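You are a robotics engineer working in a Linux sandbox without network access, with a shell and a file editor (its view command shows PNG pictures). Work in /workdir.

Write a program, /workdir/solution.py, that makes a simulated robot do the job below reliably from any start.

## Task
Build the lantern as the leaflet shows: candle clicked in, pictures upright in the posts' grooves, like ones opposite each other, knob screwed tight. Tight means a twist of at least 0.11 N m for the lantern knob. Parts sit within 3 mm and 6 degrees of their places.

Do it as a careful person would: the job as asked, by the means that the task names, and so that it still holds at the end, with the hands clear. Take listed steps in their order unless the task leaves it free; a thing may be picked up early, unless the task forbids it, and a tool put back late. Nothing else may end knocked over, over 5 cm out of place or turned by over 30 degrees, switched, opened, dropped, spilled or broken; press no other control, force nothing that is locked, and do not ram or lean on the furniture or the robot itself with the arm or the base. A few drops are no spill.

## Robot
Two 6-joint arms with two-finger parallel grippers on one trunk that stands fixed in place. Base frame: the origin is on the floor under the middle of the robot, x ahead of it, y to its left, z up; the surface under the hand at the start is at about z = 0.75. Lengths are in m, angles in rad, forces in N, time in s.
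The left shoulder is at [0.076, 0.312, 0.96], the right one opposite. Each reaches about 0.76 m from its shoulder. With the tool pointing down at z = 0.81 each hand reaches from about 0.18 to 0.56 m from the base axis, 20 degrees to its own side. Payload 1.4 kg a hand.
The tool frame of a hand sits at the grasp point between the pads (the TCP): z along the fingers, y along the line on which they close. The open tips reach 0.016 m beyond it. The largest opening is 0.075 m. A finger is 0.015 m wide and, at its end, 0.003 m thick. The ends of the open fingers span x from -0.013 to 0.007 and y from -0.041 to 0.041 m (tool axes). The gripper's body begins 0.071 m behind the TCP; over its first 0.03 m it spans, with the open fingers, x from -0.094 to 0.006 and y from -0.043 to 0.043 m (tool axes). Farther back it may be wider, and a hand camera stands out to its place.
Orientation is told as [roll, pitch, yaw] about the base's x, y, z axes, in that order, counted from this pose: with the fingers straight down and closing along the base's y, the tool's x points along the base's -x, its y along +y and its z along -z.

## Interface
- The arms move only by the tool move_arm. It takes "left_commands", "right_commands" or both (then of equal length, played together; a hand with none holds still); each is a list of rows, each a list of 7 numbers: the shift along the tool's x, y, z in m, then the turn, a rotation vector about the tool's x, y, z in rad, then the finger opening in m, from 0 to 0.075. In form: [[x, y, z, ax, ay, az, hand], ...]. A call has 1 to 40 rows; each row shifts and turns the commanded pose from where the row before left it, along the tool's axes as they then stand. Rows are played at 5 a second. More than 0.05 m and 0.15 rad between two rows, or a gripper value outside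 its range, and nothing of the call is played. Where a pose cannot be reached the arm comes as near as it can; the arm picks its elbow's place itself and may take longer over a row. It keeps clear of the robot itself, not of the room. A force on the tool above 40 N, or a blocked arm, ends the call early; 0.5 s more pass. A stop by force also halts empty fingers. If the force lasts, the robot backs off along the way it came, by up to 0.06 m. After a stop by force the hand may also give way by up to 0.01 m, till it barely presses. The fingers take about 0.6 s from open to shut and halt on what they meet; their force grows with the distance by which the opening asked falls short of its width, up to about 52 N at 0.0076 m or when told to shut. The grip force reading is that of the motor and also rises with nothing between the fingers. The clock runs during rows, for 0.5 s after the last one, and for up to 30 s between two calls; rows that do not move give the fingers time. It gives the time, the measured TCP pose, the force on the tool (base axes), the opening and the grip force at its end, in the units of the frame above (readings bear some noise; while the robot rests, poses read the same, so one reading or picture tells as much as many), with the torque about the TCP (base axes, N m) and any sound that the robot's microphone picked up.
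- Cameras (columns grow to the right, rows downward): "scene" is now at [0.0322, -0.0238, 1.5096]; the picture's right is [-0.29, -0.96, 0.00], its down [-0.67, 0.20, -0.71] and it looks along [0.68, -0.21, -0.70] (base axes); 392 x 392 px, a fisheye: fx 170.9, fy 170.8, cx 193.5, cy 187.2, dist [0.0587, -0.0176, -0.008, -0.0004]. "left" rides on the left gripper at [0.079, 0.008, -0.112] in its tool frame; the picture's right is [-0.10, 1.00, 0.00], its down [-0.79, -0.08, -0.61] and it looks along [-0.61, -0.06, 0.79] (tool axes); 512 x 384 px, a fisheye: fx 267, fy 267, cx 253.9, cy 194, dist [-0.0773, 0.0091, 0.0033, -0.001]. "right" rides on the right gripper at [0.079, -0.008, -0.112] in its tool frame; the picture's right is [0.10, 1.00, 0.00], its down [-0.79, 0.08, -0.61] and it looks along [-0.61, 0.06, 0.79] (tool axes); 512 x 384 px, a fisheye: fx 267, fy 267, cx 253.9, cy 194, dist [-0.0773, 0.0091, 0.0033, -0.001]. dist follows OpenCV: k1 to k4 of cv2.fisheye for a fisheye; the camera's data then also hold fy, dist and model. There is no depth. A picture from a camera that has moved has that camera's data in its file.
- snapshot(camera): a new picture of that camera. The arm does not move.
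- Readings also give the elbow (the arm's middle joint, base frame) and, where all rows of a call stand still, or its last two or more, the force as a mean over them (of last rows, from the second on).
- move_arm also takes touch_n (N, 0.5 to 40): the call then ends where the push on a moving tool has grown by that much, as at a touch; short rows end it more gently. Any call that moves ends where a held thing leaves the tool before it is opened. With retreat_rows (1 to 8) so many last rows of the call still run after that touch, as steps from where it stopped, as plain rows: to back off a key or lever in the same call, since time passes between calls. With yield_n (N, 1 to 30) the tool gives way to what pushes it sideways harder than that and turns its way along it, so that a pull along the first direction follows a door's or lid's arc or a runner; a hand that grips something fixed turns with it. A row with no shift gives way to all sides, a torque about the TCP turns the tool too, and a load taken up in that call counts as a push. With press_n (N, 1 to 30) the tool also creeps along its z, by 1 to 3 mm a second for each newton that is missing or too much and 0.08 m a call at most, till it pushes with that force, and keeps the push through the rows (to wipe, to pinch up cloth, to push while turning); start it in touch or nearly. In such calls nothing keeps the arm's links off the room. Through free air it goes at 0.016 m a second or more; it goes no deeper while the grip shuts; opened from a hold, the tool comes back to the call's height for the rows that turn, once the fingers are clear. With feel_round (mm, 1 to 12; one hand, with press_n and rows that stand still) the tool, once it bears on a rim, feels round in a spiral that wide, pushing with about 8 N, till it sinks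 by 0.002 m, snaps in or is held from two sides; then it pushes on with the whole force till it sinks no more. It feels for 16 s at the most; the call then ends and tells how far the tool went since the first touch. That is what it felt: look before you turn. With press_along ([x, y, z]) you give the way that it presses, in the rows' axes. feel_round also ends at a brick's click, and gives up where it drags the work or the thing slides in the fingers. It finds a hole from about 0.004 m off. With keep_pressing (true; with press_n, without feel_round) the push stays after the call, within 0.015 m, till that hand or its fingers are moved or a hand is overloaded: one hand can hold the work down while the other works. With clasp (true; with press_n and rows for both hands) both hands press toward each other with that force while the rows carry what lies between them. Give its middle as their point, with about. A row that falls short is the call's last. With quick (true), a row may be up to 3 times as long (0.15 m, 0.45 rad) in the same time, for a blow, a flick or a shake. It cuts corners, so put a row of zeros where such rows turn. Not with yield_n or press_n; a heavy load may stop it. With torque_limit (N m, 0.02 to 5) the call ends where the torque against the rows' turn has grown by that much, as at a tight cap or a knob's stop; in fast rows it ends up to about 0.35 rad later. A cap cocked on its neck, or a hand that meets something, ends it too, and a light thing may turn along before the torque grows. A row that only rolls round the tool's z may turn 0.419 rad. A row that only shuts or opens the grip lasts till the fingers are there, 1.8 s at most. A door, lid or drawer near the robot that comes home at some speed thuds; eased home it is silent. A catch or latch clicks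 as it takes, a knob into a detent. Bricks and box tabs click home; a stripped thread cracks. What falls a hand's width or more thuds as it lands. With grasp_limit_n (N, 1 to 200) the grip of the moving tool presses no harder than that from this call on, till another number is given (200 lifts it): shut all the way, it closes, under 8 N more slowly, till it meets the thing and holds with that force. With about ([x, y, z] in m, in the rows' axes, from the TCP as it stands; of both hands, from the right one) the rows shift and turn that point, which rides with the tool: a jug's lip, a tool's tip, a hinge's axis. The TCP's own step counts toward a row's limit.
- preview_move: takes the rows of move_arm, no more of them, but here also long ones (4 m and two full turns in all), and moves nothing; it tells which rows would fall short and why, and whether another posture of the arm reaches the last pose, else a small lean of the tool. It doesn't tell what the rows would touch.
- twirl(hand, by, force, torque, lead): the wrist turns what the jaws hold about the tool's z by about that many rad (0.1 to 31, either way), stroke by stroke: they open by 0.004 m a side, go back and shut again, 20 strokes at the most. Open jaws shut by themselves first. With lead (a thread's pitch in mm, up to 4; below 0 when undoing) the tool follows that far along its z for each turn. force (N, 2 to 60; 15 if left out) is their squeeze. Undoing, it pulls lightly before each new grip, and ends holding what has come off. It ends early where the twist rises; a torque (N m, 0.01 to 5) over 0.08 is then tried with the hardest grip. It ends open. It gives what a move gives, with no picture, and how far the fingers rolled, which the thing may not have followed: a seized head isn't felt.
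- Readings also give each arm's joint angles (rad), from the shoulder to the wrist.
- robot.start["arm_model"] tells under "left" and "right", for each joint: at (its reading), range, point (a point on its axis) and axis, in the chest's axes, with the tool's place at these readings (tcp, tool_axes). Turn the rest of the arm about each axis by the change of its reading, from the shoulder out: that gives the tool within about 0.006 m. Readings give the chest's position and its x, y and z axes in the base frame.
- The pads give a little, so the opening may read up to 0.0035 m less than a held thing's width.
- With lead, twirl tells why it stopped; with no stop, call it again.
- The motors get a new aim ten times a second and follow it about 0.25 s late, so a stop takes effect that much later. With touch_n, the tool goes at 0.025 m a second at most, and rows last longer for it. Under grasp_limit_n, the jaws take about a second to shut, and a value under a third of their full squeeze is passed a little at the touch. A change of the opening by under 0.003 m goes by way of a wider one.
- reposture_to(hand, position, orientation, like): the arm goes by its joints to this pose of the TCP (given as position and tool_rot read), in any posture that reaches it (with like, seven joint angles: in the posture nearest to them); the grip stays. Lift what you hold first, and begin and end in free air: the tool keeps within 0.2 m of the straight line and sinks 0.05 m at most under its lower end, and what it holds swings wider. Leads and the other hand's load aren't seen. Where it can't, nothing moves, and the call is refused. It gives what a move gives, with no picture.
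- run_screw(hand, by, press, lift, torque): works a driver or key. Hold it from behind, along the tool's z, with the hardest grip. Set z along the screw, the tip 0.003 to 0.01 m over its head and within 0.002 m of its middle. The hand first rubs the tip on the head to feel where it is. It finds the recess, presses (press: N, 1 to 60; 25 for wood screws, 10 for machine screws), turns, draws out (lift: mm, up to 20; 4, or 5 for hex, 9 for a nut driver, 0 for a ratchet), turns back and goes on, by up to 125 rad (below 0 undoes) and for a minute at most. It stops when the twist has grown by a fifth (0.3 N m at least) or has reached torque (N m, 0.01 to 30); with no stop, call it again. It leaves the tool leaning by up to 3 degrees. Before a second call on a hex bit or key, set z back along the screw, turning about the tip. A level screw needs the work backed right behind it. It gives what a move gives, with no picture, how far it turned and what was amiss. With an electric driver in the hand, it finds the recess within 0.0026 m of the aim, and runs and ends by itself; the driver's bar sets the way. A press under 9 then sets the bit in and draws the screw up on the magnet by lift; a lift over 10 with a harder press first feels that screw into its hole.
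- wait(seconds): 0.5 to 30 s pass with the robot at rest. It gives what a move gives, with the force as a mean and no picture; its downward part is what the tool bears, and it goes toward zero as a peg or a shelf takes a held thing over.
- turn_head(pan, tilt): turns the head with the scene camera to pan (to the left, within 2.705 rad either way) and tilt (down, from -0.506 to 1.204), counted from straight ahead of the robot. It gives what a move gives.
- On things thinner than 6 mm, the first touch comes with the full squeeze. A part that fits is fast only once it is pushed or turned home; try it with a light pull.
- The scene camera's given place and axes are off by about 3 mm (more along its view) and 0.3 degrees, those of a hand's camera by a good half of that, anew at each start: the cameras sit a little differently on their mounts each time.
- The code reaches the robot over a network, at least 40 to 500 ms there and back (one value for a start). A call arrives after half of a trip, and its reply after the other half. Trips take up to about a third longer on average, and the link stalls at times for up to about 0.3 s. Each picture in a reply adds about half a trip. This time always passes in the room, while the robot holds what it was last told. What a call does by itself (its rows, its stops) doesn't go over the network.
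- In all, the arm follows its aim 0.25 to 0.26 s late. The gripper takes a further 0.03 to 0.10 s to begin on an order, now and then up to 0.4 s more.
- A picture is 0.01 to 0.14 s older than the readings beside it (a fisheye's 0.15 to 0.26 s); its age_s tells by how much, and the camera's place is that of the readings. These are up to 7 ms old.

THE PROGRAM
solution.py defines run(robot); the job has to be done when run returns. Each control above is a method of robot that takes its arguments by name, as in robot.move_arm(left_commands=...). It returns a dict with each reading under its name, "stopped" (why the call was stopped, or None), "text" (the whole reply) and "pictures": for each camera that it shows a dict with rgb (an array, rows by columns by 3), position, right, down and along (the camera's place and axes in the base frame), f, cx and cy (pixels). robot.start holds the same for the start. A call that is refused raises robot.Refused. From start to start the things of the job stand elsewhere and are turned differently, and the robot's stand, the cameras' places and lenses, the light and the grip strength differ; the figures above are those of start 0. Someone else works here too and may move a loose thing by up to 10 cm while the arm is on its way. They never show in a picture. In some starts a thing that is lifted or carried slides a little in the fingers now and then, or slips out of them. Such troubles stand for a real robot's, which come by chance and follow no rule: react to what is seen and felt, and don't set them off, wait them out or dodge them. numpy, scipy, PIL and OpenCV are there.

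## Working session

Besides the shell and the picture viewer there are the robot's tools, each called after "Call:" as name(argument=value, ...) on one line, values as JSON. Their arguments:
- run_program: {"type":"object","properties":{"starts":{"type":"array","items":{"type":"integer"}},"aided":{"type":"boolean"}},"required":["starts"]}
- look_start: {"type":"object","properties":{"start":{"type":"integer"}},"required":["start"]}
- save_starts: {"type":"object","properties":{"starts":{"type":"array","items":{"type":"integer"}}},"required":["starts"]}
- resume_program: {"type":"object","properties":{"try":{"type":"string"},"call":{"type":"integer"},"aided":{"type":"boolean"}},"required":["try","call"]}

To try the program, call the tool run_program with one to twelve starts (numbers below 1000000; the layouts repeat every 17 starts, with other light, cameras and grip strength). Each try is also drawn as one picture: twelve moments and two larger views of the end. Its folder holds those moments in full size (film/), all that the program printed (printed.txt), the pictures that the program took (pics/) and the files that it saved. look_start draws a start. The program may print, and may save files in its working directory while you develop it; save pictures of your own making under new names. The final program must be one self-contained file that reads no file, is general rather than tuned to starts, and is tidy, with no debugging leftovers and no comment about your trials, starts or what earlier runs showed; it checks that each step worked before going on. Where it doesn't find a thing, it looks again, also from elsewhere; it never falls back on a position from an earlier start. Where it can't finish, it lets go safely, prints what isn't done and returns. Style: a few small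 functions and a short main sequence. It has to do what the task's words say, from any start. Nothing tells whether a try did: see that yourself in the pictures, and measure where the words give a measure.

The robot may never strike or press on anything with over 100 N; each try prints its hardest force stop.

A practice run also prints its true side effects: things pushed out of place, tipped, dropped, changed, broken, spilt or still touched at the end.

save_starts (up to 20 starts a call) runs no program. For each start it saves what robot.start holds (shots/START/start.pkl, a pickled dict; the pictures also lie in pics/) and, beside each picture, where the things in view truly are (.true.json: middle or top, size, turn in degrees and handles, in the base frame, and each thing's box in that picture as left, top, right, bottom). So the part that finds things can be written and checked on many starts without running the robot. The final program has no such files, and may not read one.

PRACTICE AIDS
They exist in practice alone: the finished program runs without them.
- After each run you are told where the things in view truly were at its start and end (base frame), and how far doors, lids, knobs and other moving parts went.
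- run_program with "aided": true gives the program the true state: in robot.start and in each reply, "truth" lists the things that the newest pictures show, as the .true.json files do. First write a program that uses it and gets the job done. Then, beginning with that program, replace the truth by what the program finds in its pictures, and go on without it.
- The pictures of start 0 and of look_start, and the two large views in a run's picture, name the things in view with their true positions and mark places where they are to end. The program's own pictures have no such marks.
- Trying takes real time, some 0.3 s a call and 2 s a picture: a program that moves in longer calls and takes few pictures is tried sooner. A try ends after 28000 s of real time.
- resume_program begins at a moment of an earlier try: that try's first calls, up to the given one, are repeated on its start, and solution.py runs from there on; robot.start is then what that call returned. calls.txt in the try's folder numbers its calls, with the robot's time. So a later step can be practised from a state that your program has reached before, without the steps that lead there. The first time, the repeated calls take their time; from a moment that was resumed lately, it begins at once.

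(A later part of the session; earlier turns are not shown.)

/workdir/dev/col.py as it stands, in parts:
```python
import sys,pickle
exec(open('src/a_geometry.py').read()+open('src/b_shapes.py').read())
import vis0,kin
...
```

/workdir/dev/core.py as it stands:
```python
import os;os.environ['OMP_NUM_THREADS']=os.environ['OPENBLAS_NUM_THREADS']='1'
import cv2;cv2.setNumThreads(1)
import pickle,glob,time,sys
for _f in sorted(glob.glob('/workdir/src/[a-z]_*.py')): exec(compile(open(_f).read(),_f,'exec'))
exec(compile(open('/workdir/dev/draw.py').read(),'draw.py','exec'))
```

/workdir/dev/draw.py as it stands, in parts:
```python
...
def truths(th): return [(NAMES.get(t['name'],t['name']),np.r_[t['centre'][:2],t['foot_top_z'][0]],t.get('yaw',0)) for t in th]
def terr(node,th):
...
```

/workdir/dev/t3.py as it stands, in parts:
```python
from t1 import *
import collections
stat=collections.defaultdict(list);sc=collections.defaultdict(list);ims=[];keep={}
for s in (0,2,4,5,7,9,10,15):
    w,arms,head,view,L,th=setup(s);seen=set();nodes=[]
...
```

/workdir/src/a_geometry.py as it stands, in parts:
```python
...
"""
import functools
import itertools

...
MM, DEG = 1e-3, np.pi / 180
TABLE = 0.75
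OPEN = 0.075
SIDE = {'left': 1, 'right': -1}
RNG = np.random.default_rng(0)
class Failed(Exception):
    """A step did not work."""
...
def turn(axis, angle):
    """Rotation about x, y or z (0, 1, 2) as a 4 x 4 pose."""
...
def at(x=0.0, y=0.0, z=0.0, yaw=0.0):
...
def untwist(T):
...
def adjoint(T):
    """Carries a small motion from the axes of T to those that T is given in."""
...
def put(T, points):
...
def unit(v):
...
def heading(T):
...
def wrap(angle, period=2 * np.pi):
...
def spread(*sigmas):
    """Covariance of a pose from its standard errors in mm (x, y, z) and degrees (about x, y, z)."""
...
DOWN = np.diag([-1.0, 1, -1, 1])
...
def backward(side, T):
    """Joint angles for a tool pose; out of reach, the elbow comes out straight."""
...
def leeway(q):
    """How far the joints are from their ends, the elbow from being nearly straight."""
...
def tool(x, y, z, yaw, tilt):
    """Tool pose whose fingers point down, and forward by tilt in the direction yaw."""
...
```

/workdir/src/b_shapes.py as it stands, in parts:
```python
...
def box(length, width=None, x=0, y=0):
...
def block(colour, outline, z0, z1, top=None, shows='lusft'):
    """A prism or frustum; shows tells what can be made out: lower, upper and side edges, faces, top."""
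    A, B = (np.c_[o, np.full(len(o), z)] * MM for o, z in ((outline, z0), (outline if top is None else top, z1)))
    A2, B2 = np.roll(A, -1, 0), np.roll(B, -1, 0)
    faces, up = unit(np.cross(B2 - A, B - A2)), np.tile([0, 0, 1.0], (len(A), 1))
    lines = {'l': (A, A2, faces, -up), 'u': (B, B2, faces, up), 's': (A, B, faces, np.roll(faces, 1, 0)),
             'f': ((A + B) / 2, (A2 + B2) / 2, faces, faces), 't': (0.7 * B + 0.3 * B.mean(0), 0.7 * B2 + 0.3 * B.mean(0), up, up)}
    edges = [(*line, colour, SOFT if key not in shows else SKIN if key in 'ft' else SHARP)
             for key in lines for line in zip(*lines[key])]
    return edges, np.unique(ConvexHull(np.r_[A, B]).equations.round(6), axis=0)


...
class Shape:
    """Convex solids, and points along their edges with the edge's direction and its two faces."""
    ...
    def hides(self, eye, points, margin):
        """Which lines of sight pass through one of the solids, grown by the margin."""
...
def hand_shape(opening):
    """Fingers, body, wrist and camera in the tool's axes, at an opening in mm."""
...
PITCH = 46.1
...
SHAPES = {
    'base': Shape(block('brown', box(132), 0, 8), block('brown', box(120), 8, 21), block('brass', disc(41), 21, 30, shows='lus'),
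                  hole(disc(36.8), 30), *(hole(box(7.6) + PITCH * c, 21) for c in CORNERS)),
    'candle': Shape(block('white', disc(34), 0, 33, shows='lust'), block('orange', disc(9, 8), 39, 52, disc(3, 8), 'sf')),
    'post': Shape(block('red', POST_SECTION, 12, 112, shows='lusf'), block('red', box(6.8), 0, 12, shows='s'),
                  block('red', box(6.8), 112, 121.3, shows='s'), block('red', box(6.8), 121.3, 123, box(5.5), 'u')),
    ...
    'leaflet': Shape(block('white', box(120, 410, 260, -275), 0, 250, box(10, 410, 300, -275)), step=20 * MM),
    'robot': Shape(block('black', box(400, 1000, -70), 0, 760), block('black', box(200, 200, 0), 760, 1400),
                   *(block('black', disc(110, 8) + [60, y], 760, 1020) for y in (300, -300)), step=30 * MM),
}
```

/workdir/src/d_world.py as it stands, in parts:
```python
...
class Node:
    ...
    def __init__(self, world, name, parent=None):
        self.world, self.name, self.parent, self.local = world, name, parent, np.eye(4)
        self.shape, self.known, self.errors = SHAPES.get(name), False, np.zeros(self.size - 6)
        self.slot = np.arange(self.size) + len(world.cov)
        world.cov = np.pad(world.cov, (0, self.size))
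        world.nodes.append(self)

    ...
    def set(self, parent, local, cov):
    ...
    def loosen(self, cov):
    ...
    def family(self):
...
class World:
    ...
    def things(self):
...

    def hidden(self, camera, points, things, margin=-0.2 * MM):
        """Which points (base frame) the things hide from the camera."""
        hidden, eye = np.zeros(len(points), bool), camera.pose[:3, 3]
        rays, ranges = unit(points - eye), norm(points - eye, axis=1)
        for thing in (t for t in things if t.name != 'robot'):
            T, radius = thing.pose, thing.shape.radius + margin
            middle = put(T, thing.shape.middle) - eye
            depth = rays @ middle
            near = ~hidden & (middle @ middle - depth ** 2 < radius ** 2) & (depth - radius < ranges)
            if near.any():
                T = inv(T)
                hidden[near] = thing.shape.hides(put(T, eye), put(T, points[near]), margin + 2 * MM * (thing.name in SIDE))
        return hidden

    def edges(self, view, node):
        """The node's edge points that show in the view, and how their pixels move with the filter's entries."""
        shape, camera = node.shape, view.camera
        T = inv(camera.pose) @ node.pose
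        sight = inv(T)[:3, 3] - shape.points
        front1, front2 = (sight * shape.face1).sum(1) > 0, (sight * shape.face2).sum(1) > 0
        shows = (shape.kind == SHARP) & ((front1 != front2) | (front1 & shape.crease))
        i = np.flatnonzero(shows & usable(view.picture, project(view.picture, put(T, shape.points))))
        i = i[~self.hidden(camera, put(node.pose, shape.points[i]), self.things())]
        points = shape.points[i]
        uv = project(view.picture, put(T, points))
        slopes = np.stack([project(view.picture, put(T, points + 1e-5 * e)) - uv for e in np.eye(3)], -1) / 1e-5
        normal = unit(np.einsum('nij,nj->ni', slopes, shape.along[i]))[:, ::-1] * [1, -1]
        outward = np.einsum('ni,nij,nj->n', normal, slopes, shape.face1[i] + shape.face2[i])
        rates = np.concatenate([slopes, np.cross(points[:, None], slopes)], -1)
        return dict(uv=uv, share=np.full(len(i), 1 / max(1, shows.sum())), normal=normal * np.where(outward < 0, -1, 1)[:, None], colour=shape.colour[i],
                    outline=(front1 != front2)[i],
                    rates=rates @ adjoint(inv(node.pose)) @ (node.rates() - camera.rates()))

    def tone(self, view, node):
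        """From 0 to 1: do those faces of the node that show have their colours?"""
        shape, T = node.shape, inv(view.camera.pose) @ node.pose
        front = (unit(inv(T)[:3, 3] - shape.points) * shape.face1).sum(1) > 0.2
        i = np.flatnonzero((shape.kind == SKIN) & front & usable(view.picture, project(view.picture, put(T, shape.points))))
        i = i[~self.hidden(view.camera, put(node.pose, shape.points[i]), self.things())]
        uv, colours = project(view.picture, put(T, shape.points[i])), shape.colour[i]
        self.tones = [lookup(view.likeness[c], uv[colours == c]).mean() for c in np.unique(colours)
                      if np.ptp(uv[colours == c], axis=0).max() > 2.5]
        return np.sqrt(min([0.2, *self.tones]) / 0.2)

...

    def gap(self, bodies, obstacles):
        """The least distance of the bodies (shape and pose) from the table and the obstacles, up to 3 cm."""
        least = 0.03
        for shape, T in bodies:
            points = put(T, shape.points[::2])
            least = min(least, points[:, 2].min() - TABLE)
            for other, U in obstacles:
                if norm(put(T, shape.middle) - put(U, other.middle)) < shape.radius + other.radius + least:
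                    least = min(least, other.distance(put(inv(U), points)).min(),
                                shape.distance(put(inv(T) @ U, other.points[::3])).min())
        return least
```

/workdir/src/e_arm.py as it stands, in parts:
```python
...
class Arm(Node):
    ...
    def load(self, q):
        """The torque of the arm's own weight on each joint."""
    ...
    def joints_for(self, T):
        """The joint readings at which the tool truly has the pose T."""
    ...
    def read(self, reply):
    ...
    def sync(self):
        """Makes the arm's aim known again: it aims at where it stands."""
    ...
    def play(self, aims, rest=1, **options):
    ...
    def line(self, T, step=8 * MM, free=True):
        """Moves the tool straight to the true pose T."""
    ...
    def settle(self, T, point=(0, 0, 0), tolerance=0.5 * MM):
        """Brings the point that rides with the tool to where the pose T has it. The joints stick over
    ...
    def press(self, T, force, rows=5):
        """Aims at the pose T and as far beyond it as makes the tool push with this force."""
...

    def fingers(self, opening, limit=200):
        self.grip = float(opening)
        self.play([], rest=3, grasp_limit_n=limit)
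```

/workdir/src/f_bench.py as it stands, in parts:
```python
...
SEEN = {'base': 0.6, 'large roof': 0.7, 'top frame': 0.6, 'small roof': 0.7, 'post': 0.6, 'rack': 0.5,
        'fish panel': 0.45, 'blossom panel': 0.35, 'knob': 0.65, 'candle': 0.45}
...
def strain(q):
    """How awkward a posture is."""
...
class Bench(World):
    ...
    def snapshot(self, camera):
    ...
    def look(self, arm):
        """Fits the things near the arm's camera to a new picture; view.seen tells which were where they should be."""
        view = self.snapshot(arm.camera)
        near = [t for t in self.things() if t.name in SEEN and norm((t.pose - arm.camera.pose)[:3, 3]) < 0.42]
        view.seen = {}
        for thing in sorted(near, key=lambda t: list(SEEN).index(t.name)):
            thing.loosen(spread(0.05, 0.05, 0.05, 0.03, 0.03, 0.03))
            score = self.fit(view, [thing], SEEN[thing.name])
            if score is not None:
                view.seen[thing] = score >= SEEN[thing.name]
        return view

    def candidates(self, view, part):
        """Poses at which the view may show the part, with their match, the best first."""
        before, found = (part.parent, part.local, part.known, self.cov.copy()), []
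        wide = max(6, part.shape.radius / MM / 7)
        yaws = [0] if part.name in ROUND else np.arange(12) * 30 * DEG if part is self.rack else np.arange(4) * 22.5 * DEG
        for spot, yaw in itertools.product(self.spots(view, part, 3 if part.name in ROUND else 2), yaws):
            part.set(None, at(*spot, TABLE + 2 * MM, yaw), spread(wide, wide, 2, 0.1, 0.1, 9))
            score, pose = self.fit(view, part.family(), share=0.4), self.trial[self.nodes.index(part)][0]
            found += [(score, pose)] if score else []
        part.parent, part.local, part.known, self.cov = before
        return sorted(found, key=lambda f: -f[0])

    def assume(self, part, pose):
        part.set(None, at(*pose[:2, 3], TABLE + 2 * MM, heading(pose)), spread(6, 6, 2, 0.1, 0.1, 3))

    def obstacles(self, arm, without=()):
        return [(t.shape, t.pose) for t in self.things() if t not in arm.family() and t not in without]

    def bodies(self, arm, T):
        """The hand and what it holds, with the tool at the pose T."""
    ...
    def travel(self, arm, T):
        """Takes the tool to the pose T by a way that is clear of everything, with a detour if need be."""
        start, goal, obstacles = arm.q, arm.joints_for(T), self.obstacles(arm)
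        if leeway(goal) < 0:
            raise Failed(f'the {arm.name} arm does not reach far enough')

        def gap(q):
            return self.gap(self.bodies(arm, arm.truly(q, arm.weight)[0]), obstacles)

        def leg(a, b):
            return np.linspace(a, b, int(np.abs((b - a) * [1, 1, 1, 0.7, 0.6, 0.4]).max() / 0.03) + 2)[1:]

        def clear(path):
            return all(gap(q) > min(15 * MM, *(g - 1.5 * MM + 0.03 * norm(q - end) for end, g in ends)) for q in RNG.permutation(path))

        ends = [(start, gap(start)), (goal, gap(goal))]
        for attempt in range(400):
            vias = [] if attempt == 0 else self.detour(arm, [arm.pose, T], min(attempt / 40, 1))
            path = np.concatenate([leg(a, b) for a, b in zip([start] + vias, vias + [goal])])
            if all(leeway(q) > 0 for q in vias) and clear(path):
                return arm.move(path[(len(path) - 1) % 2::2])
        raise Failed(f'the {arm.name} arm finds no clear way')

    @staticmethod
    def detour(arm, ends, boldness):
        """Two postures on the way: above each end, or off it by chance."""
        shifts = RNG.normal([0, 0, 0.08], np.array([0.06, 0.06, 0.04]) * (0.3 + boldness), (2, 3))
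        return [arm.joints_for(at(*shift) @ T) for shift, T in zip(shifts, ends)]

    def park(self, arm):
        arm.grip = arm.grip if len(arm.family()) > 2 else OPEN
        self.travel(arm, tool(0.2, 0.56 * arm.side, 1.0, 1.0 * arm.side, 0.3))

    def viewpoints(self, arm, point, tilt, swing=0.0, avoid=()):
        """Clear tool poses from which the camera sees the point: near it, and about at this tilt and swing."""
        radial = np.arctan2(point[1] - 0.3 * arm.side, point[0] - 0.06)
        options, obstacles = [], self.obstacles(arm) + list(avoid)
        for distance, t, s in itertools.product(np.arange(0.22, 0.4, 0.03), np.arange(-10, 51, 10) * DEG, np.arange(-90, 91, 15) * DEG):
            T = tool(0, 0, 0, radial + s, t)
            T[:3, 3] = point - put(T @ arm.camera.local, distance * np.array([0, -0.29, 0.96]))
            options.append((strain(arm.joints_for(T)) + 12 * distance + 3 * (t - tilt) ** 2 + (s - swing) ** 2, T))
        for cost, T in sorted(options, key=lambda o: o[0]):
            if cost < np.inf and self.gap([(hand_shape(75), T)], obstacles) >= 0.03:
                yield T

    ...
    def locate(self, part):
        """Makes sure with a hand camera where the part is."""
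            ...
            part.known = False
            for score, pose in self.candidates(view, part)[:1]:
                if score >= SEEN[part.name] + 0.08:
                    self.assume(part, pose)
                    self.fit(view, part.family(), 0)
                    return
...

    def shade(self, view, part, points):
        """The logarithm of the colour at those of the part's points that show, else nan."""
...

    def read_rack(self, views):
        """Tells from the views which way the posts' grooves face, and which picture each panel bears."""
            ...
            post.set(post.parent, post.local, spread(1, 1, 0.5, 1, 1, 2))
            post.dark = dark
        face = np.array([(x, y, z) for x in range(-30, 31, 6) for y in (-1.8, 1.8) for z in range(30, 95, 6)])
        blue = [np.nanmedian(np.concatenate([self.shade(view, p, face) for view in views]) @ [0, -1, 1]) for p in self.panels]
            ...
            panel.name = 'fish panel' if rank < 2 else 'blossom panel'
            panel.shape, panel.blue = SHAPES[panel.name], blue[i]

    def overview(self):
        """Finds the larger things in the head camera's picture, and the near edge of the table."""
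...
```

```bash
cd /workdir; python3 - <<'E'
s=open('src/b_shapes.py').read()
s=s.replace("""    'robot': Shape(block('black', box(400, 1000, -70), 0, 760), block('black', box(200, 200, 0), 760, 1400),
""","""    'robot': Shape(block('black', box(400, 1000, -70), 0, 760), block('black', box(200, 200, 0), 760, 1400),
                   block('black', box(900, 2000, 580), 700, 750),
""")
s=s.replace("step=30 * MM","step=50 * MM")
open('src/b_shapes.py','w').write(s)
s=open('src/d_world.py').read()
a=s.index("    def gap(")
s=s[:a].rstrip()+'''


def gap(bodies, obstacles, least=0.03):
    """The least distance between the bodies and the obstacles (shapes with poses), up to least."""
    for (shape, T), (other, U) in itertools.product(bodies, obstacles):
        V = inv(U) @ T
        if other.distance(put(V, shape.middle[None]))[0] < shape.radius + least:
            least = min(least, other.distance(put(V, shape.points[::3])).min(), shape.distance(put(inv(V), other.points[::3])).min())
    return least
'''
open('src/d_world.py','w').write(s)
s=open('src/f_bench.py').read()
s=s.replace("""        def gap(q):
            return self.gap(""","""        def room(q):
            return gap(""").replace("all(gap(q) >","all(room(q) >").replace("(start, gap(start)), (goal, gap(goal))","(start, room(start)), (goal, room(goal))")
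a=s.index("    def viewpoints(");b=s.index("    def shade(")
s=s[:a]+'''    def viewpoints(self, arm, point, tilt, swing, avoid):
        """Clear tool poses from which the camera sees the point: near it, and about at this tilt and swing."""
        radial = np.arctan2(point[1] - 0.3 * arm.side, point[0] - 0.06)
        options, obstacles = [], self.obstacles(arm) + list(avoid)
        blinds = [t for t in self.things() if t not in arm.family() and t.shape.distance(put(inv(t.pose), [point]))[0] > 15 * MM]
        for distance, t, s in itertools.product(np.arange(0.19, 0.4, 0.03), np.arange(-10, 51, 10) * DEG, np.arange(-90, 91, 15) * DEG):
            T = tool(0, 0, 0, radial + s, t)
            T[:3, 3] = point - put(T @ arm.camera.local, distance * np.array([0, -0.29, 0.96]))
            options.append((strain(backward(arm.side, T)) + 12 * distance + 3 * (t - tilt) ** 2 + (s - swing) ** 2, T))
        for cost, T in sorted(options, key=lambda o: o[0]):
            if (cost < np.inf and T[2, 3] > TABLE + 0.1 and leeway(arm.joints_for(T)) > 0.03
                    and gap([(hand_shape(75), T)], obstacles) >= 0.03 and not hidden(T @ arm.camera.local, point[None], blinds)[0]):
                yield T

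    def face(self, arm, point, tilt=10 * DEG, swing=0.0, avoid=()):
        """Points the arm's camera at the point and looks."""
        arm.grip = OPEN
        for T in itertools.islice(self.viewpoints(arm, np.array(point), tilt, swing, avoid), 0, 12, 3):
            try:
                self.travel(arm, T)
                return self.look(arm)
            except Failed as trouble:
                print(trouble)
        raise Failed(f'the {arm.name} camera finds no place to look from')

    def guesses(self, part):
        """Where to look for a part: where it was, where the head camera may show it, then all over the table."""
        if part.known:
            yield part.pose[:2, 3]
        for arm in self.arms:
            self.park(arm)
        for _, pose in self.candidates(self.snapshot(self.head), part)[:3]:
            yield pose[:2, 3]
        yield from itertools.product((self.edge + 0.3, self.edge + 0.1), (0.3, 0.1, -0.1, -0.3, -0.5))

    def shows(self, part, place, swing):
        """Looks at this place on the table with the nearer hand. If the part isn't there, it is sought in that picture."""
        arm = self.arms[int(place[1] < 0)]
        if norm(self.other(arm).pose[:2, 3] - place) < 0.25:
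            self.park(self.other(arm))
        view = self.face(arm, [*place, TABLE + part.shape.middle[2]], swing=swing * arm.side)
        if not view.seen.get(part):
            self.spot(view, part)
        return view.seen.get(part)

    def spot(self, view, part):
        """Takes the part to be where it matches the view best, if it matches anywhere."""
        before, part.known = heading(part.pose), False
        for score, pose in self.candidates(view, part)[:1]:
            if score >= SEEN[part.name]:
                yaw = heading(pose) if part is self.rack else before + wrap(heading(pose) - before, np.pi / 2)
                part.set(None, at(*pose[:2, 3], TABLE + 2 * MM, yaw), spread(6, 6, 2, 0.1, 0.1, 3))

    def locate(self, part):
        """Makes sure with a hand camera where the part is."""
        for place in self.guesses(part):
            if self.shows(part, place, 0) or part.known and self.shows(part, part.pose[:2, 3], -0.6):
                return
            part.known = False
        raise Failed(f'the {part.name} is not to be seen')

'''+s[b:]
a=s.index("    def assume(");b=s.index("    def obstacles(")
s=s[:a]+s[b:]
s=s.replace("""            for score, pose in self.candidates(view, part)[:1]:
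                if score >= SEEN[part.name]:
                    self.assume(part, pose)
""","""            self.spot(view, part)
""")
s=s.replace("            post.dark = dark\n","").replace("panel.shape, panel.blue = SHAPES[panel.name], blue[i]","panel.shape = SHAPES[panel.name]")
s=s.replace("self.hidden(view.camera,","hidden(view.camera.pose,")
s=s.replace("""                view.seen[thing] = score >= SEEN[thing.name]
""","""                view.seen[thing] = thing.sighted = score >= SEEN[thing.name]
""")
s=s.replace("""            found += [(score, pose)] if score else []
        part.parent, part.local, part.known, self.cov = before
        return sorted(found, key=lambda f: -f[0])
""","""            found += [(score, pose)] if score else []
        part.parent, part.local, part.known, self.cov = before
        found.sort(key=lambda f: -f[0])
        return [f for i, f in enumerate(found) if all(norm((f[1] - g[1])[:2, 3]) > 0.03 for g in found[:i])]
""")
s=s.replace("""        part.set(None, at(*spot""","""        part.set(None, at(*spot""")
s+='''
    def survey(self):
        """Finds all parts: from the head first, then from close by."""
        for arm in self.arms:
            arm.sync()
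            self.park(arm)
        self.robot.turn_head(pan=-0.15, tilt=1.0)
        self.overview()
        self.locate(self.base)
        self.face(self.arms[int(self.base.pose[1, 3] >= 0)], self.base.pose[:3, 3])
        self.locate(self.rack)
        self.read_rack([self.face(self.arms[0], put(self.rack.pose, [x, -0.06, 0.06]), 20 * DEG, swing)
                        for x, swing in ((-0.06, -0.4), (0.03, -0.6))])
        for part in (self.frame, self.large, self.small, self.knob, self.candle):
            if not (part.known and part.sighted):
                self.locate(part)
'''
open('src/f_bench.py','w').write(s)
s=open('src/d_world.py').read()
a=s.index("    def hidden(");b=s.index("    def edges(")
s=s[:a]+s[b:]
s=s.replace("self.hidden(camera,","hidden(camera.pose,").replace("self.hidden(view.camera,","hidden(view.camera.pose,")
s=s.replace("self.shape, self.known, self.errors = SHAPES.get(name), False, np.zeros(self.size - 6)","self.shape, self.errors = SHAPES.get(name), np.zeros(self.size - 6)\n        self.known = self.sighted = False")
s+='''

def hidden(camera, points, things, margin=-0.2 * MM):
    """Which points the things hide from a camera at this pose."""
    lost, eye = np.zeros(len(points), bool), camera[:3, 3]
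    rays, ranges = unit(points - eye), norm(points - eye, axis=1)
    for thing in (t for t in things if t.name != 'robot'):
        T, radius = thing.pose, thing.shape.radius + margin
        middle = put(T, thing.shape.middle) - eye
        depth = rays @ middle
        near = ~lost & (middle @ middle - depth ** 2 < radius ** 2) & (depth - radius < ranges)
        if near.any():
            T = inv(T)
            lost[near] = thing.shape.hides(put(T, eye), put(T, points[near]), margin + 2 * MM * (thing.name in SIDE))
    return lost
'''
open('src/d_world.py','w').write(s)
s=open('src/a_geometry.py').read()
s=s.replace("import functools\n","import collections\nimport functools\n")
open('src/a_geometry.py','w').write(s)
E
cat > src/g_build.py <<'E'


# ---------------------------------------------------------------- taking and putting

# floor: lowest height of the fingertips on the part, width: between them (mm); step: turn between its grips,
# alike: turn after which it fits its seat again (degrees); entry: height over the seat at which it meets it,
# clear: height at which it is free all round (mm); push: force that takes it home (N)
Kind = collections.namedtuple('Kind', 'floor width step alike entry clear push')
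PANEL = Kind(80, 3, 180, 180, 100, 111, 3)
KINDS = {'base': Kind(22.5, 41, 15, 90, 0, 0, 0), 'candle': Kind(12, 34, 15, 15, 9, 9, 15), 'post': Kind(88, 16, 90, 360, 12, 12, 3),
         'blossom panel': PANEL, 'fish panel': PANEL, 'top frame': Kind(50, 13.6, 90, 90, 11, 11, 6),
         'large roof': Kind(23.5, 34, 90, 90, 64, 78, 3), 'small roof': Kind(19.5, 26, 90, 90, 28, 42, 3),
         'knob': Kind(14, 28, 15, 15, 12, 12, 3)}
PINCH = at(-2 * MM, 0, 7 * MM)       # the middle of the pads, in the tool's axes
BACK = at(z=-45 * MM)                # where the tool waits before a grip and after it


def grip_pose(kind, yaw, tilt, lean=0):
    """The tool's pose in the axes of a part that it holds."""
    height = kind.floor + 8.5 * (np.cos(tilt * DEG) + abs(np.sin(tilt * DEG)))
    return tool(0, 0, height * MM, yaw * DEG, 0) @ turn(0, lean * DEG) @ turn(1, -tilt * DEG) @ inv(PINCH)


class Seat:
    """Where a part belongs: a pose in a thing's axes, shifted as the posts that take the part stand."""

    def __init__(self, holder, local, posts=()):
        self.holder, self.local, self.posts = holder, local, posts

    @property
    def pose(self):
        T = self.local if self.holder is None else self.holder.pose @ self.local
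        if not self.posts:
            return T
        mouths = np.array([(6, 0, 112), (0, 6, 112)] if len(self.posts) == 2 else [(0, 0, 112)]) * MM
        tops = np.array([min(put(inv(T) @ post.pose, mouths)[:, :2] @ [1, 1j], key=abs) for post in self.posts])
        middle, order = tops.mean(), len(tops)
        return T @ at(middle.real, middle.imag, 0, np.angle(((tops - middle) ** order).sum() * (1 if order == 2 else -1)) / order)


class Builder(Bench):
    """Takes parts and puts them in their seats."""

    def holds(self, arm, part, pose, lift, leans=(0,)):
        """The grips (yaw and tilt) with which the arm can hold the part at this pose, with their cost and lean."""
        kind, found, obstacles = KINDS[part.name], {}, self.obstacles(arm, [self.other(arm), *part.family()])
        hand = hand_shape(round(kind.width + 22))
        for yaw, tilt, lean in itertools.product(range(0, 360, kind.step), range(0, 51, 5 if kind.step > 15 else 10), leans):
            T = pose @ grip_pose(kind, yaw, tilt, lean)
            if (yaw, tilt) in found and found[yaw, tilt][0] < 3 or leeway(backward(arm.side, T)) < -0.3:
                continue
            cost = max(strain(arm.joints_for(U)) for U in (T, T @ BACK, at(z=lift) @ T)) + abs(lean) / 2
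            room = cost < np.inf and gap([(hand, T), (hand, T @ BACK)], obstacles, 12 * MM)
            if room > 1.5 * MM:
                found[yaw, tilt] = min(found.get((yaw, tilt), (np.inf,)), (cost + 4 * MM / room + ((tilt - 25) / 30) ** 2, lean))
        return found

    def plan(self, part, pose):
        """The best way to get the part to the pose: cost, arm, grip, the same with its lean, and the part's turn in its seat."""
        kind, options = KINDS[part.name], []
        for arm in self.arms:
            takes = self.holds(arm, part, part.pose, 25 * MM, (0, 3, -3, 6, -6, 9, -9) if kind is PANEL else (0,))
            puts = takes and self.holds(arm, part, pose, (kind.clear + 12) * MM)
            options += [(takes[a][0] + puts[b][0], arm, a, takes[a][1], b[0] - a[0]) for a in takes for b in puts
                        if a[1] == b[1] and (b[0] - a[0]) % kind.alike == 0]
        if not options:
            return np.inf, None, None, None, None
        cost, arm, grip, lean, spin = min(options, key=lambda o: o[0])
        return cost, arm, grip_pose(kind, *grip), grip_pose(kind, *grip, lean), turn(2, spin * DEG)

    def take(self, part, seat):
        """Grips the part so that it can go to the seat, and lifts it."""
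        kind = KINDS[part.name]
        _, arm, grip, leaning, spin = self.plan(part, seat.pose)
        if arm is None:
            raise Failed(f'no grip takes the {part.name} to its place')
        if gap([(hand_shape(75), part.pose @ leaning @ BACK)], [(hand_shape(75), self.other(arm).pose)], 0.08) < 0.08:
            self.park(self.other(arm))
        arm.grip = (kind.width + 22) * MM
        self.travel(arm, part.pose @ leaning @ BACK)
        for offset in (at(z=-20 * MM), np.eye(4)):
            if not self.look(arm).seen.get(part):
                raise Failed(f'the {part.name} is not where it was')
            arm.line(part.pose @ leaning @ offset)
        arm.settle(part.pose @ leaning, PINCH[:3, 3], 1.2 * MM)
        arm.fingers(0)
        if not -4.5 * MM < arm.opening - kind.width * MM < 2 * MM or arm.opening < 0.5 * MM:
            arm.fingers((kind.width + 22) * MM)
            arm.line(arm.pose @ BACK)
            raise Failed(f'the fingers missed the {part.name}')
        seat.local = seat.local @ spin
        self.hold(arm, part, inv(grip))
        arm.line(at(z=25 * MM) @ arm.pose, free=False)
        self.check_hold(arm, part)

    def hold(self, arm, part, local):
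        A = adjoint(inv(local) @ PINCH)
        part.set(arm, local, A @ spread(1.5, 0.3, 1.5, 0.7, 2, 0.7) @ A.T)

    def check_hold(self, arm, part):
        """Sees how the part sits in the fingers, even if it has slid."""
        A = adjoint(inv(part.local) @ PINCH)
        for slide in (1, 4):
            part.loosen(A @ spread(1, 0.1, 1, 0.2, 2, 0.2) @ A.T * slide ** 2)
            if self.look(arm).seen.get(part):
                return
        raise Failed(f'the {part.name} does not show in the fingers')

    def over(self, part, seat, height, offset=(0, 0)):
        """The tool pose that has the part this many mm over its seat."""
        return seat.pose @ at(*offset, height * MM) @ inv(part.local)

    def release(self, part, seat):
        """Lets go of the part and draws the hand back."""
        arm, local = part.parent, seat.local if seat.holder else part.pose
        arm.relax()
        arm.fingers((KINDS[part.name].width + 20) * MM)
        part.set(seat.holder, local, spread(1, 1, 1, 0.7, 0.7, 2) if seat.holder else spread(3, 3, 2, 0.1, 0.1, 2))
        arm.line(arm.pose @ BACK)
        return arm

    def set_down(self, part, seat):
        """Stands the held part on the table."""
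        arm = part.parent
        self.travel(arm, self.over(part, seat, 15))
        self.check_hold(arm, part)
        arm.settle(self.over(part, seat, 8), tolerance=1.5 * MM)
        arm.line(self.over(part, seat, -8), free=False)
        seat.local = at(*part.pose[:2, 3], TABLE + 1 * MM, heading(part.pose))
        self.release(part, Seat(None, seat.local))
        part.local = seat.local
        if not self.look(arm).seen.get(part):
            self.locate(part)

    def align(self, part, seat, height, offset):
        """Brings the held part over its seat, as both hand cameras see it."""
        arm, foot = part.parent, part.local[:3, 3]
        for _ in range(4):
            arm.settle(self.over(part, seat, height, offset), foot, 0.4 * MM)
            self.look(self.other(arm))
            self.look(arm)
            miss = untwist(inv(seat.pose @ at(*offset, height * MM)) @ part.pose)
            if norm(miss[:2]) < 0.45 * MM and norm(miss[3:]) < 0.8 * DEG:
                return

    def height(self, part, seat):
        return (inv(seat.pose) @ part.pose)[2, 3] / MM

    def enter(self, part, seat):
        """Carries the held part to its seat and starts it there. Where it lands on a rim, it is lifted and aimed again."""
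        arm, kind = part.parent, KINDS[part.name]
        way = [body for h in (0, kind.entry / 2, kind.clear + 12) for body in self.bodies(arm, self.over(part, seat, h))]
        self.face(self.other(arm), put(seat.pose, [0, 0, kind.entry * MM]), 20 * DEG, avoid=way)
        self.travel(arm, self.over(part, seat, kind.clear + 12))
        self.check_hold(arm, part)
        if kind.clear > kind.entry:
            self.align(part, seat, kind.clear + 3, (0, 0))
            arm.line(at(z=-8 * MM) @ arm.pose, free=False)
        for attempt in range(12):
            offset = 0.45 * MM * np.sqrt(max(attempt - 1, 0)) * np.array([np.cos(2.4 * attempt), np.sin(2.4 * attempt)])
            self.align(part, seat, kind.entry + 2.5, offset)
            arm.line(at(z=(kind.entry - 8 - self.height(part, seat)) * MM) @ arm.pose, 3 * MM, free=False)
            if self.height(part, seat) < kind.entry - 3:
                return
            arm.line(at(z=5 * MM) @ arm.pose, free=False)
            self.check_hold(arm, part)
        raise Failed(f'the {part.name} does not go in')

    def insert(self, part, seat):
        """Puts the held part in its seat, pushes it home and sees that it stays there."""
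        arm, kind = part.parent, KINDS[part.name]
        self.enter(part, seat)
        arm.line(self.over(part, seat, 0), 5 * MM, free=False)
        arm.press(self.over(part, seat, 0), [0, 0, -kind.push])
        self.release(part, seat)
        views = [self.look(arm), self.look(self.other(arm))]
        miss = untwist(inv(seat.pose) @ part.pose)
        if not any(view.seen.get(part) for view in views) or norm(miss[:3]) > 2 * MM:
            raise Failed(f'the {part.name} does not sit in its place')
E
python3 - <<'E'
s=open('/workdir/src/e_arm.py').read()
s=s.replace("""    def fingers(self""","""    def relax(self):
        \"\"\"Aims at where the arm stands, so that it pushes on nothing.\"\"\"
        self.play([self.q + self.centre])

    def fingers(self""")
open('/workdir/src/e_arm.py','w').write(s)
E
cat dev/tab.py | head -30; python3 - <<'E'
import json,glob
for s in range(17):
    th=[]
    for f in glob.glob(f'/workdir/shots/{s}/pics/*.true.json'): th+=json.load(open(f))['things']
    n={t['name'] for t in th}
    print(s,{'top frame','large roof','lantern knob','plastic candle','lantern base','small roof','lantern parts rack'}-n,len({tuple(t['centre']) for t in th if t['name']=='lantern post'}),end='; ')
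E
```

```text
import json,pickle
for s in range(17):
    T={}
    st=pickle.load(open(f'shots/{s}/start.pkl','rb'))
    print('---',s,st['left_position'],st['right_position'],st['head pan, tilt'], st['pictures']['scene']['position'],st['pictures']['scene']['f'],st['pictures']['left']['f'])
    th=json.load(open(f'shots/{s}/pics/000_scene.true.json'))['things']
    print('; '.join(f"{t['name'].replace('lantern ','')} {t['centre'][0]:.3f},{t['centre'][1]:.3f},{t['centre'][2]:.3f} y{t['yaw']:.0f}" for t in th))
0 set() 4; 1 set() 4; 2 set() 4; 3 set() 4; 4 set() 4; 5 set() 4; 6 set() 4; 7 {'lantern knob'} 4; 8 {'lantern parts rack'} 4; 9 {'lantern parts rack'} 4; 10 set() 4; 11 set() 4; 12 {'lantern parts rack'} 4; 13 set() 4; 14 set() 4; 15 set() 4; 16 set() 4; 
```

```bash
cd /workdir; cat > src/h_job.py <<'E'


# ---------------------------------------------------------------- the lantern

SIDES = [turn(2, k * np.pi / 2) @ at(0, PITCH * MM, 0.021) for k in range(4)]
POST_PLACES = [turn(2, k * np.pi / 2) @ at(-PITCH * MM, -PITCH * MM, 0.009) for k in range(4)]


class Lantern(Builder):
    """The leaflet's steps."""

    def attempt(self, part, seat, put_in):
        """Takes the part and puts it in; after a mishap it finds the part again and starts over."""
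        for _ in range(5):
            try:
                if part.parent not in self.arms:
                    self.take(part, seat)
                return put_in(part, seat)
            except Failed as trouble:
                print(trouble)
                self.recover(part)
        raise Failed(f'the {part.name} is not in its place')

    def recover(self, part):
        if part.parent is None:
            self.locate(part)

    def crowding(self, pose):
        """The loose parts that would be in the way of the base at this pose."""
        loose = (self.candle, self.knob, self.frame, self.large, self.small)
        return [p for p in loose if gap([(self.base.shape, pose)], [(p.shape, p.pose)], 0.04) < 0.035]

    def awkwardness(self, pose):
        """How hard it would be to get at the base at this pose, and to slide the panels in."""
        if gap([(self.base.shape, pose)], [(self.rack.shape, self.rack.pose)]) < 8 * MM or put(pose, self.base.shape.points)[:, 0].min() < self.edge:
            return np.inf
        grips = [at(z=0.125) @ grip_pose(PANEL, yaw, tilt) for yaw in (0, 180) for tilt in (15, 30, 40)]
        worst = max(min(strain(backward(1, pose @ side @ grip)) for grip in grips) for side in SIDES)
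        return worst + 0.4 * len(self.crowding(pose))

    def place_base(self):
        """Brings the base to a place beside the rack where both hands can work on it."""
        x0, y0 = max(self.edge + 0.08, 0.28), self.rack.pose[1, 3]
        places = [at(x0 + x, y0 - y, TABLE, yaw * DEG) for x in np.arange(0, 0.2, 0.02) for y in (0.195, 0.21, 0.225) for yaw in range(-30, 31, 10)]
        best = min(places, key=self.awkwardness)
        if self.awkwardness(self.base.pose) < self.awkwardness(best) + 0.3:
            best = self.base.pose
        for part in self.crowding(best):
            self.put_aside(part)
        if norm(best - self.base.pose) > 0.05:
            self.attempt(self.base, Seat(None, best), self.set_down)

    def put_aside(self, part):
        """Stands a part that is in the way on the free table left of the rack."""
        places = [at(self.edge + x, self.rack.pose[1, 3] + y, TABLE) for x in (0.1, 0.16, 0.22) for y in (0.24, 0.32)]
        obstacles = [(t.shape, t.pose) for t in self.things() if t.name in SEEN]
        places = [T for T in places if gap([(part.shape, T)], obstacles, 0.05) >= 0.05]
        self.attempt(part, Seat(None, min(places, key=lambda T: self.plan(part, T)[0])), self.set_down)

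    def insert_candle(self):
        self.attempt(self.candle, Seat(self.base, at(z=0.021)), self.insert)

    def insert_posts(self):
        """Each post goes to the corner at which its grooves face inward with the least turn; the far ones go first."""
        cost = [[self.plan(post, self.base.pose @ place)[0] for place in POST_PLACES] for post in self.posts]
        order = min(itertools.permutations(range(4)), key=lambda o: sum(min(cost[i][k], 99) for k, i in enumerate(o)))
        self.posts = [self.posts[i] for i in order]
        for k in sorted(range(4), key=lambda k: -norm((self.base.pose @ POST_PLACES[k])[:2, 3] - [0.06, 0.3])):
            self.attempt(self.posts[k], Seat(self.base, POST_PLACES[k]), self.insert)

    def insert_panels(self):
        """The blossom panels go in opposite each other, then the fish panels."""
        free = list(range(4))
        for name in ('blossom panel', 'fish panel'):
            pair = [panel for panel in self.panels if panel.name == name]
            cost = {(p, k): min(self.plan(p, self.base.pose @ SIDES[k])[0], 99) for p in pair for k in free}
            first = min(free, key=lambda k: cost[pair[0], k] + cost[pair[1], (k + 2) % 4])
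            for panel, k in zip(pair, (first, (first + 2) % 4)):
                free.remove(k)
                self.attempt(panel, Seat(self.base, SIDES[k], [self.posts[(k + 2) % 4], self.posts[(k + 3) % 4]]), self.insert)

    def put_on_top(self):
        self.attempt(self.frame, Seat(self.base, at(z=0.121), self.posts), self.insert)
        self.attempt(self.large, Seat(self.frame, at(z=0.011)), self.insert)
        self.attempt(self.small, Seat(self.frame, at(z=0.047)), self.insert)

    def screw_knob(self):
        self.attempt(self.knob, Seat(self.frame, at(z=0.077)), self.insert)
E
cat > dev/dry.py <<'E'
from core import *
import json
class Refused(Exception): pass
class Fake:
    Refused=Refused
    def turn_head(s,**k): pass
def layout(s):
    th=[]
    for f in glob.glob(f'shots/{s}/pics/*.true.json'): th+=json.load(open(f))['things']
    T={}
    for n,p,y in truths(th): T.setdefault(n,{})[tuple(p)]=y
    if 'knob' not in T: T['knob']={(0.724,-0.375,0.75):0}
    P=sorted(T['post'].items());d=np.subtract(P[3][0],P[0][0]);yaw=np.arctan2(d[1],d[0])
    return T,at(*P[0][0][:2],TABLE,yaw)@at(0.1,0.085),[y for _,y in P]
class Dry(Lantern):
    def look(s,arm):
        v=type('V',(),{})();v.seen={t:True for t in s.things()};s.looks+=1;return v
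    def plan(s,part,pose):
        r=super().plan(part,pose);s.last=r;return r
    def take(s,part,seat):
        p=part.pose;super().take(part,seat);c,arm,g,l,_=s.last;z=(p@l)[:3,2];y=lambda T:round(heading(T@DOWN)/DEG-0)
        print(f' {part.name[:5]}:{arm.name[0]}{c:.1f} t{np.arccos(-g[2,2])/DEG:.0f} {y(p@g)}>{y(seat.pose@g)}',end='')
    def recover(s,part): raise Failed('give up')
def patch(a):
    def play(aims,rest=1,**o):
        if len(aims): a.aim=aims[-1]
    def move(path,free=True): a.q=path[-1];a.weight=a.load(a.q);a.opening=a.grip;a.shape=hand_shape(round(a.grip/MM))
    def fingers(o,limit=0):
        a.grip=o;a.opening=o or a.opening-22*MM
    a.play,a.move,a.fingers=play,move,fingers;a.settle=lambda T,*k,**o:move([a.joints_for(T)]);a.sync=lambda:0
for s in map(int,sys.argv[1:]):
    rb=Fake();rb.start=pickle.load(open(f'shots/{s}/start.pkl','rb'));b=Dry(rb);b.looks=0;T,R,yaws=layout(s);t0=time.time()
    for a in b.arms: patch(a);b.park(a)
    Z=spread(0,0,0,0,0,0);b.rack.set(None,R,Z);b.edge=R[0,3]-0.21;b.leaflet.set(None,at(*R[:3,3]),Z)
    for i,(post,panel) in enumerate(zip(b.posts,b.panels)):
        post.set(b.rack,at(0.052*i-0.1,-0.085,0.008,yaws[i]*DEG-heading(R)),Z);panel.set(b.rack,at(0.052*i-0.102,0.04,0.006,np.pi/2),Z)
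    for p in(b.base,b.frame,b.large,b.small,b.knob,b.candle):
        (q,y),=list(T[p.name].items())[:1];p.set(None,at(*q,y*DEG),Z)
    print(s,end=':')
    try:
        b.place_base();print(' @',b.base.pose[:2,3].round(2),round(wrap(heading(b.base.pose)/DEG,90)),round(b.awkwardness(b.base.pose),1),end='')
        b.insert_candle();b.insert_posts();b.insert_panels();b.put_on_top();b.screw_knob()
    except Failed as e: print('  FAILED',e,end='')
    print(f' [{time.time()-t0:.0f}s {b.looks}]',flush=True)
E
python3 dev/dry.py 0 1
```

```text
0:no grip takes the large roof to its place
  FAILED give up [1s 0]
1:no grip takes the large roof to its place
  FAILED give up [1s 0]
```

```bash
cd /workdir; python3 - <<'E'
s=open('src/b_shapes.py').read()
s=s.replace("""    return edges, np.unique(ConvexHull(np.r_[A, B]).equations.round(6), axis=0)
""","""    bounds = np.r_[np.eye(3), -np.eye(3)]
    planes = np.r_[ConvexHull(np.r_[A, B]).equations, np.c_[bounds, -(np.r_[A, B] @ bounds.T).max(0)]]
    return edges, np.unique(planes.round(6), axis=0)
""")
open('src/b_shapes.py','w').write(s)
E
python3 dev/dry.py 0 1 2 3 >/tmp/o1 & python3 dev/dry.py 4 5 7 9 > /tmp/o2; wait; cat /tmp/o1 /tmp/o2
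```

```text
0: base:r1.1 t30 36>55 @ [0.41 0.01] 10 0.5 candl:r1.2 t30 61>40the left camera finds no place to look from
  FAILED give up [4s 8]
1: base:r1.0 t20 34>45 @ [0.34 0.02] 0 0.4 candl:r1.2 t30 60>45 post:l1.1 t25 -1>-90 post:l1.2 t25 -1>-90 post:l1.1 t25 -1>-90 post:l1.1 t25 -1>-90 bloss:l1.6 t20 -91>0 bloss:l1.7 t25 -91>0 fish :l1.6 t25 -91>-90 fish :l1.7 t25 -91>-90 top f:r1.3 t25 13>90 large:r1.3 t30 0>90 small:r1.2 t25 0>90 knob:r1.5 t30 -86>45 [23s 134]
2: base:l1.0 t30 -33>-70 @ [ 0.31 -0.11] -10 0.5 candl:r1.3 t20 20>50 post:r1.2 t25 -3>80the left arm finds no clear way
the left arm finds no clear way
the left camera finds no place to look from
  FAILED give up [11s 17]
3: base:l1.0 t30 -56>-40 @ [ 0.36 -0.07] -10 0.5 candl:l1.5 t30 -59>-55 post:r1.2 t25 -2>-10the left camera finds no place to look from
  FAILED give up [10s 17]
4: base:r1.0 t30 35>40 @ [0.44 0.04] 10 0.4 candl:l1.2 t30 -46>-20 post:l1.2 t25 7>10 post:l1.1 t25 7>10 post:l1.2 t25 7>10 post:l1.1 t25 7>10 bloss:l1.5 t25 -83>10 bloss:l1.8 t30 -83>10 fish :l1.5 t25 -83>-80 fish :l1.8 t30 -83>-80 top f:r1.3 t30 -1>10 large:r1.4 t35 -1>10 small:r1.5 t35 -11>10 knob:l1.1 t30 -65>-35 [23s 134]
5: base:l1.1 t30 -12>-65 @ [ 0.28 -0.14] -20 0.5 candl:r2.5 t10 35>40 post:r1.2 t25 -3>70the left camera finds no place to look from
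  FAILED give up [11s 17]
7: base:l1.0 t30 -50>-45 @ [ 0.31 -0.05] 0 0.5 candl:r1.4 t30 34>45 post:l1.1 t25 0>-90 post:l1.1 t25 0>-90 post:l1.1 t25 0>-90 post:l1.1 t25 0>-90 bloss:l1.4 t25 -90>-90 bloss:l1.7 t30 -90>-90 fish :l1.5 t25 -90>0 fish :l1.9 t30 -90>0 top f:r1.2 t25 0>0 large:l1.6 t35 -74>-90 small:r1.2 t25 0>0 knob:r2.6 t50 0>45 [27s 134]
9: top f:l1.0 t25 -30>0 base:r1.1 t30 23>75 @ [ 0.36 -0.01] 0 0.4 candl:l1.4 t20 -14>-45 post:l1.2 t30 0>-90 post:l1.1 t25 0>-90 post:l1.2 t25 0>-90 post:l1.1 t25 0>-90 bloss:l1.7 t25 -90>-90 bloss:l2.4 t20 -90>-90the left arm finds no clear way
  FAILED give up [20s 70]
```

```bash
cd /workdir; python3 - <<'E'
s=open('src/f_bench.py').read()
a=s.index("    @staticmethod\n    def detour");b=s.index("    def park(")
s=s[:a]+'''    @staticmethod
    def detour(arm, ends, boldness):
        """Two postures on the way: above each end and nearer to the shoulder, by chance amounts."""
        for T in ends:
            inward = unit(np.r_[[0.06, 0.3 * arm.side] - T[:2, 3], 0])
            shift = RNG.uniform(0.01, 0.06 + 0.1 * boldness) * np.array([0, 0, 1]) + boldness * RNG.normal(0.05 * inward, 0.04)
            yield arm.joints_for(at(*shift) @ T)

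'''+s[b:]
s=s.replace("self.detour(arm, [arm.pose, T], min(attempt / 40, 1))","list(self.detour(arm, [arm.pose, T], min(attempt / 40, 1)))")
open('src/f_bench.py','w').write(s)
s=open('src/g_build.py').read()
s=s.replace("""            options += [(takes[a][0] + puts[b][0], arm,""","""            crossing = arm.side * (pose[1, 3] - part.pose[1, 3]) > 0.03 and part is not self.base
            options += [(takes[a][0] + puts[b][0] + 1.5 * crossing, arm,""")
open('src/g_build.py','w').write(s)
s=open('src/h_job.py').read()
s=s.replace("for x in (0.1, 0.16, 0.22) for y in (0.24, 0.32)]","for x in (0.1, 0.16) for y in (0.34, 0.42)]")
open('src/h_job.py','w').write(s)
E
python3 dev/dry.py 0 2 3 6 8 10 11 >/tmp/o1 & python3 dev/dry.py 5 9 12 13 14 15 16 > /tmp/o2; wait; cat /tmp/o1 /tmp/o2 | sed 's/post:l1.[0-3] t[0-9]* [-0-9>]* //g'
```

```text
0: base:r1.1 t30 36>55 @ [0.41 0.01] 10 0.5 candl:l1.3 t20 -29>-50 bloss:l1.8 t30 -90>-80 bloss:l6.3 t25 -90>-80 fish :l2.1 t30 -90>10 fish :l2.4 t25 -90>10 top f:r1.1 t25 -3>10 large:r1.3 t30 -4>10 small:r1.2 t30 -3>10 knob:r1.1 t30 -19>55 [21s 134]
2: base:l1.0 t30 -33>-70 @ [ 0.31 -0.11] -10 0.5 candl:r1.3 t20 20>50 post:l1.4 t30 -3>-100 bloss:l1.4 t25 -93>-100 bloss:l1.9 t35 -93>-100 fish :r2.9 t25 87>-10 fish :l1.5 t30 -93>-10 top f:r1.2 t25 10>80 large:r1.2 t25 0>80 small:r1.2 t25 0>80 knob:r1.5 t30 56>35 [25s 134]
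3: base:l1.0 t30 -56>-40 @ [ 0.36 -0.07] -10 0.5 candl:l1.5 t30 -59>-55 bloss:l1.4 t25 -92>-10 bloss:l2.1 t35 -92>-10 fish :l1.5 t25 -92>-100 fish :l2.1 t35 -92>-100 top f:r1.2 t25 1>80 large:r1.2 t30 1>80 small:r1.2 t30 1>80 knob:r1.1 t30 -31>35 [24s 134]
6: candl:l2.6 t30 -47>30 base:r1.2 t30 28>15 @ [ 0.38 -0.06] 0 0.5 candl:l1.2 t30 30>-45 post:l1.4 t30 -3>-90 bloss:l1.4 t25 -93>-90 bloss:l3.7 t35 -93>-90 fish :l1.6 t25 -93>0 fish :l2.3 t35 -93>0 top f:r1.1 t25 1>0 large:r1.2 t30 1>0 small:r1.2 t30 1>0 knob:r1.2 t30 -19>45 [27s 139]
8: @ [ 0.44 -0.  ] 5 0.5 candl:l1.4 t30 -5>-40 post:l1.4 t30 -3>5 bloss:l2.3 t35 -93>5 bloss:l6.4 t25 -93>5 fish :l2.8 t40 -93>-85 fish :l2.6 t20 -93>-85 top f:r1.2 t25 -2>5 large:r1.3 t30 -2>5 small:r1.3 t30 -2>5 knob:r1.1 t30 -13>50 [19s 129]
10: knob:l2.5 t30 -30>30 base:r1.6 t40 33>45 @ [0.38 0.01] 0 0.4 candl:l1.3 t20 -5>-30 bloss:l1.7 t25 -88>0 bloss:l3.4 t25 -88>0 fish :l1.8 t30 -88>-90 fish :l1.7 t25 -88>-90 top f:r1.2 t25 2>0 large:r1.3 t30 4>0 small:r1.3 t30 4>0 knob:l1.1 t30 30>-45 [25s 139]
11: base:l1.1 t30 -25>-45 @ [0.38 0.  ] 0 0.4 candl:l1.6 t30 -1>-45 bloss:l1.8 t25 -91>0 bloss:l3.6 t20 -91>0the left arm finds no clear way
  FAILED give up [17s 65]
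5: base:l1.1 t30 -12>-65 @ [ 0.28 -0.14] -20 0.5 candl:r4.0 t10 35>40 post:l1.5 t30 -93>-20 bloss:l1.4 t30 -93>-110 bloss:l2.2 t40 -93>-110 fish :r3.2 t15 87>-20the left camera finds no place to look from
  FAILED give up [25s 75]
9: top f:l2.5 t25 -30>0 base:r1.1 t30 23>75 @ [ 0.36 -0.01] 0 0.4 candl:l1.4 t20 -14>-45 bloss:l1.7 t25 -90>-90 bloss:l2.4 t20 -90>-90 fish :l1.7 t30 -90>0 fish :l1.6 t25 -90>0 top f:l1.2 t25 0>-90 large:r1.3 t30 0>0 small:r1.3 t30 0>0 knob:r1.2 t30 23>45 [24s 139]
12: base:l1.0 t30 -35>-70 @ [ 0.31 -0.06] -10 0.4 candl:r1.3 t20 30>50 bloss:l1.4 t25 -89>-100 bloss:l1.7 t30 -89>-100 fish :l1.4 t25 -89>-10 fish :l1.8 t25 -89>-10 top f:r1.2 t25 -5>80 large:r1.2 t25 -5>80 small:r1.1 t25 -12>80 knob:r1.1 t30 -16>35 [25s 134]
13: base:l1.0 t30 -19>-45 @ [ 0.38 -0.02] 0 0.4 candl:r1.3 t30 26>45 bloss:l1.4 t25 -89>0 bloss:l1.8 t30 -89>0 fish :l1.4 t25 -89>-90 fish :l1.7 t30 -89>-90 top f:r1.3 t25 7>0 large:r1.2 t30 7>0 small:r1.2 t30 7>0 knob:r1.2 t30 17>45 [25s 134]
14: base:l1.0 t30 -38>-70 @ [ 0.31 -0.07] -10 0.4 candl:l1.7 t30 -9>-55 bloss:l1.4 t25 -90>-100 bloss:l1.7 t30 -90>-100 fish :l2.0 t25 -90>-10 fish :l1.4 t25 -90>-10 top f:r1.2 t25 0>80 large:r1.2 t25 0>80 small:r1.2 t25 0>80 knob:r1.1 t30 -17>35 [26s 134]
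15: base:r1.0 t20 27>20 @ [ 0.32 -0.09] -10 0.4 candl:l1.8 t10 -4>-70 bloss:l1.4 t25 -90>-100 bloss:l1.8 t30 -90>-100 fish :l1.4 t25 -90>-10 fish :l1.9 t30 -90>-10 top f:r1.3 t25 1>80 large:r1.2 t25 1>80 small:r1.2 t25 9>80 knob:r1.7 t20 83>35 [23s 134]
16: base:r1.1 t20 39>20 @ [ 0.31 -0.07] -10 0.4 candl:l1.6 t30 -86>-55 bloss:l1.4 t25 -87>-100 bloss:l1.7 t30 -87>-100 fish :l1.4 t25 -87>-10 fish :l1.9 t25 -87>-10 top f:r1.2 t25 5>80 large:r1.2 t25 3>80 small:r1.2 t25 3>80 knob:r1.1 t30 -25>35 [24s 134]
```

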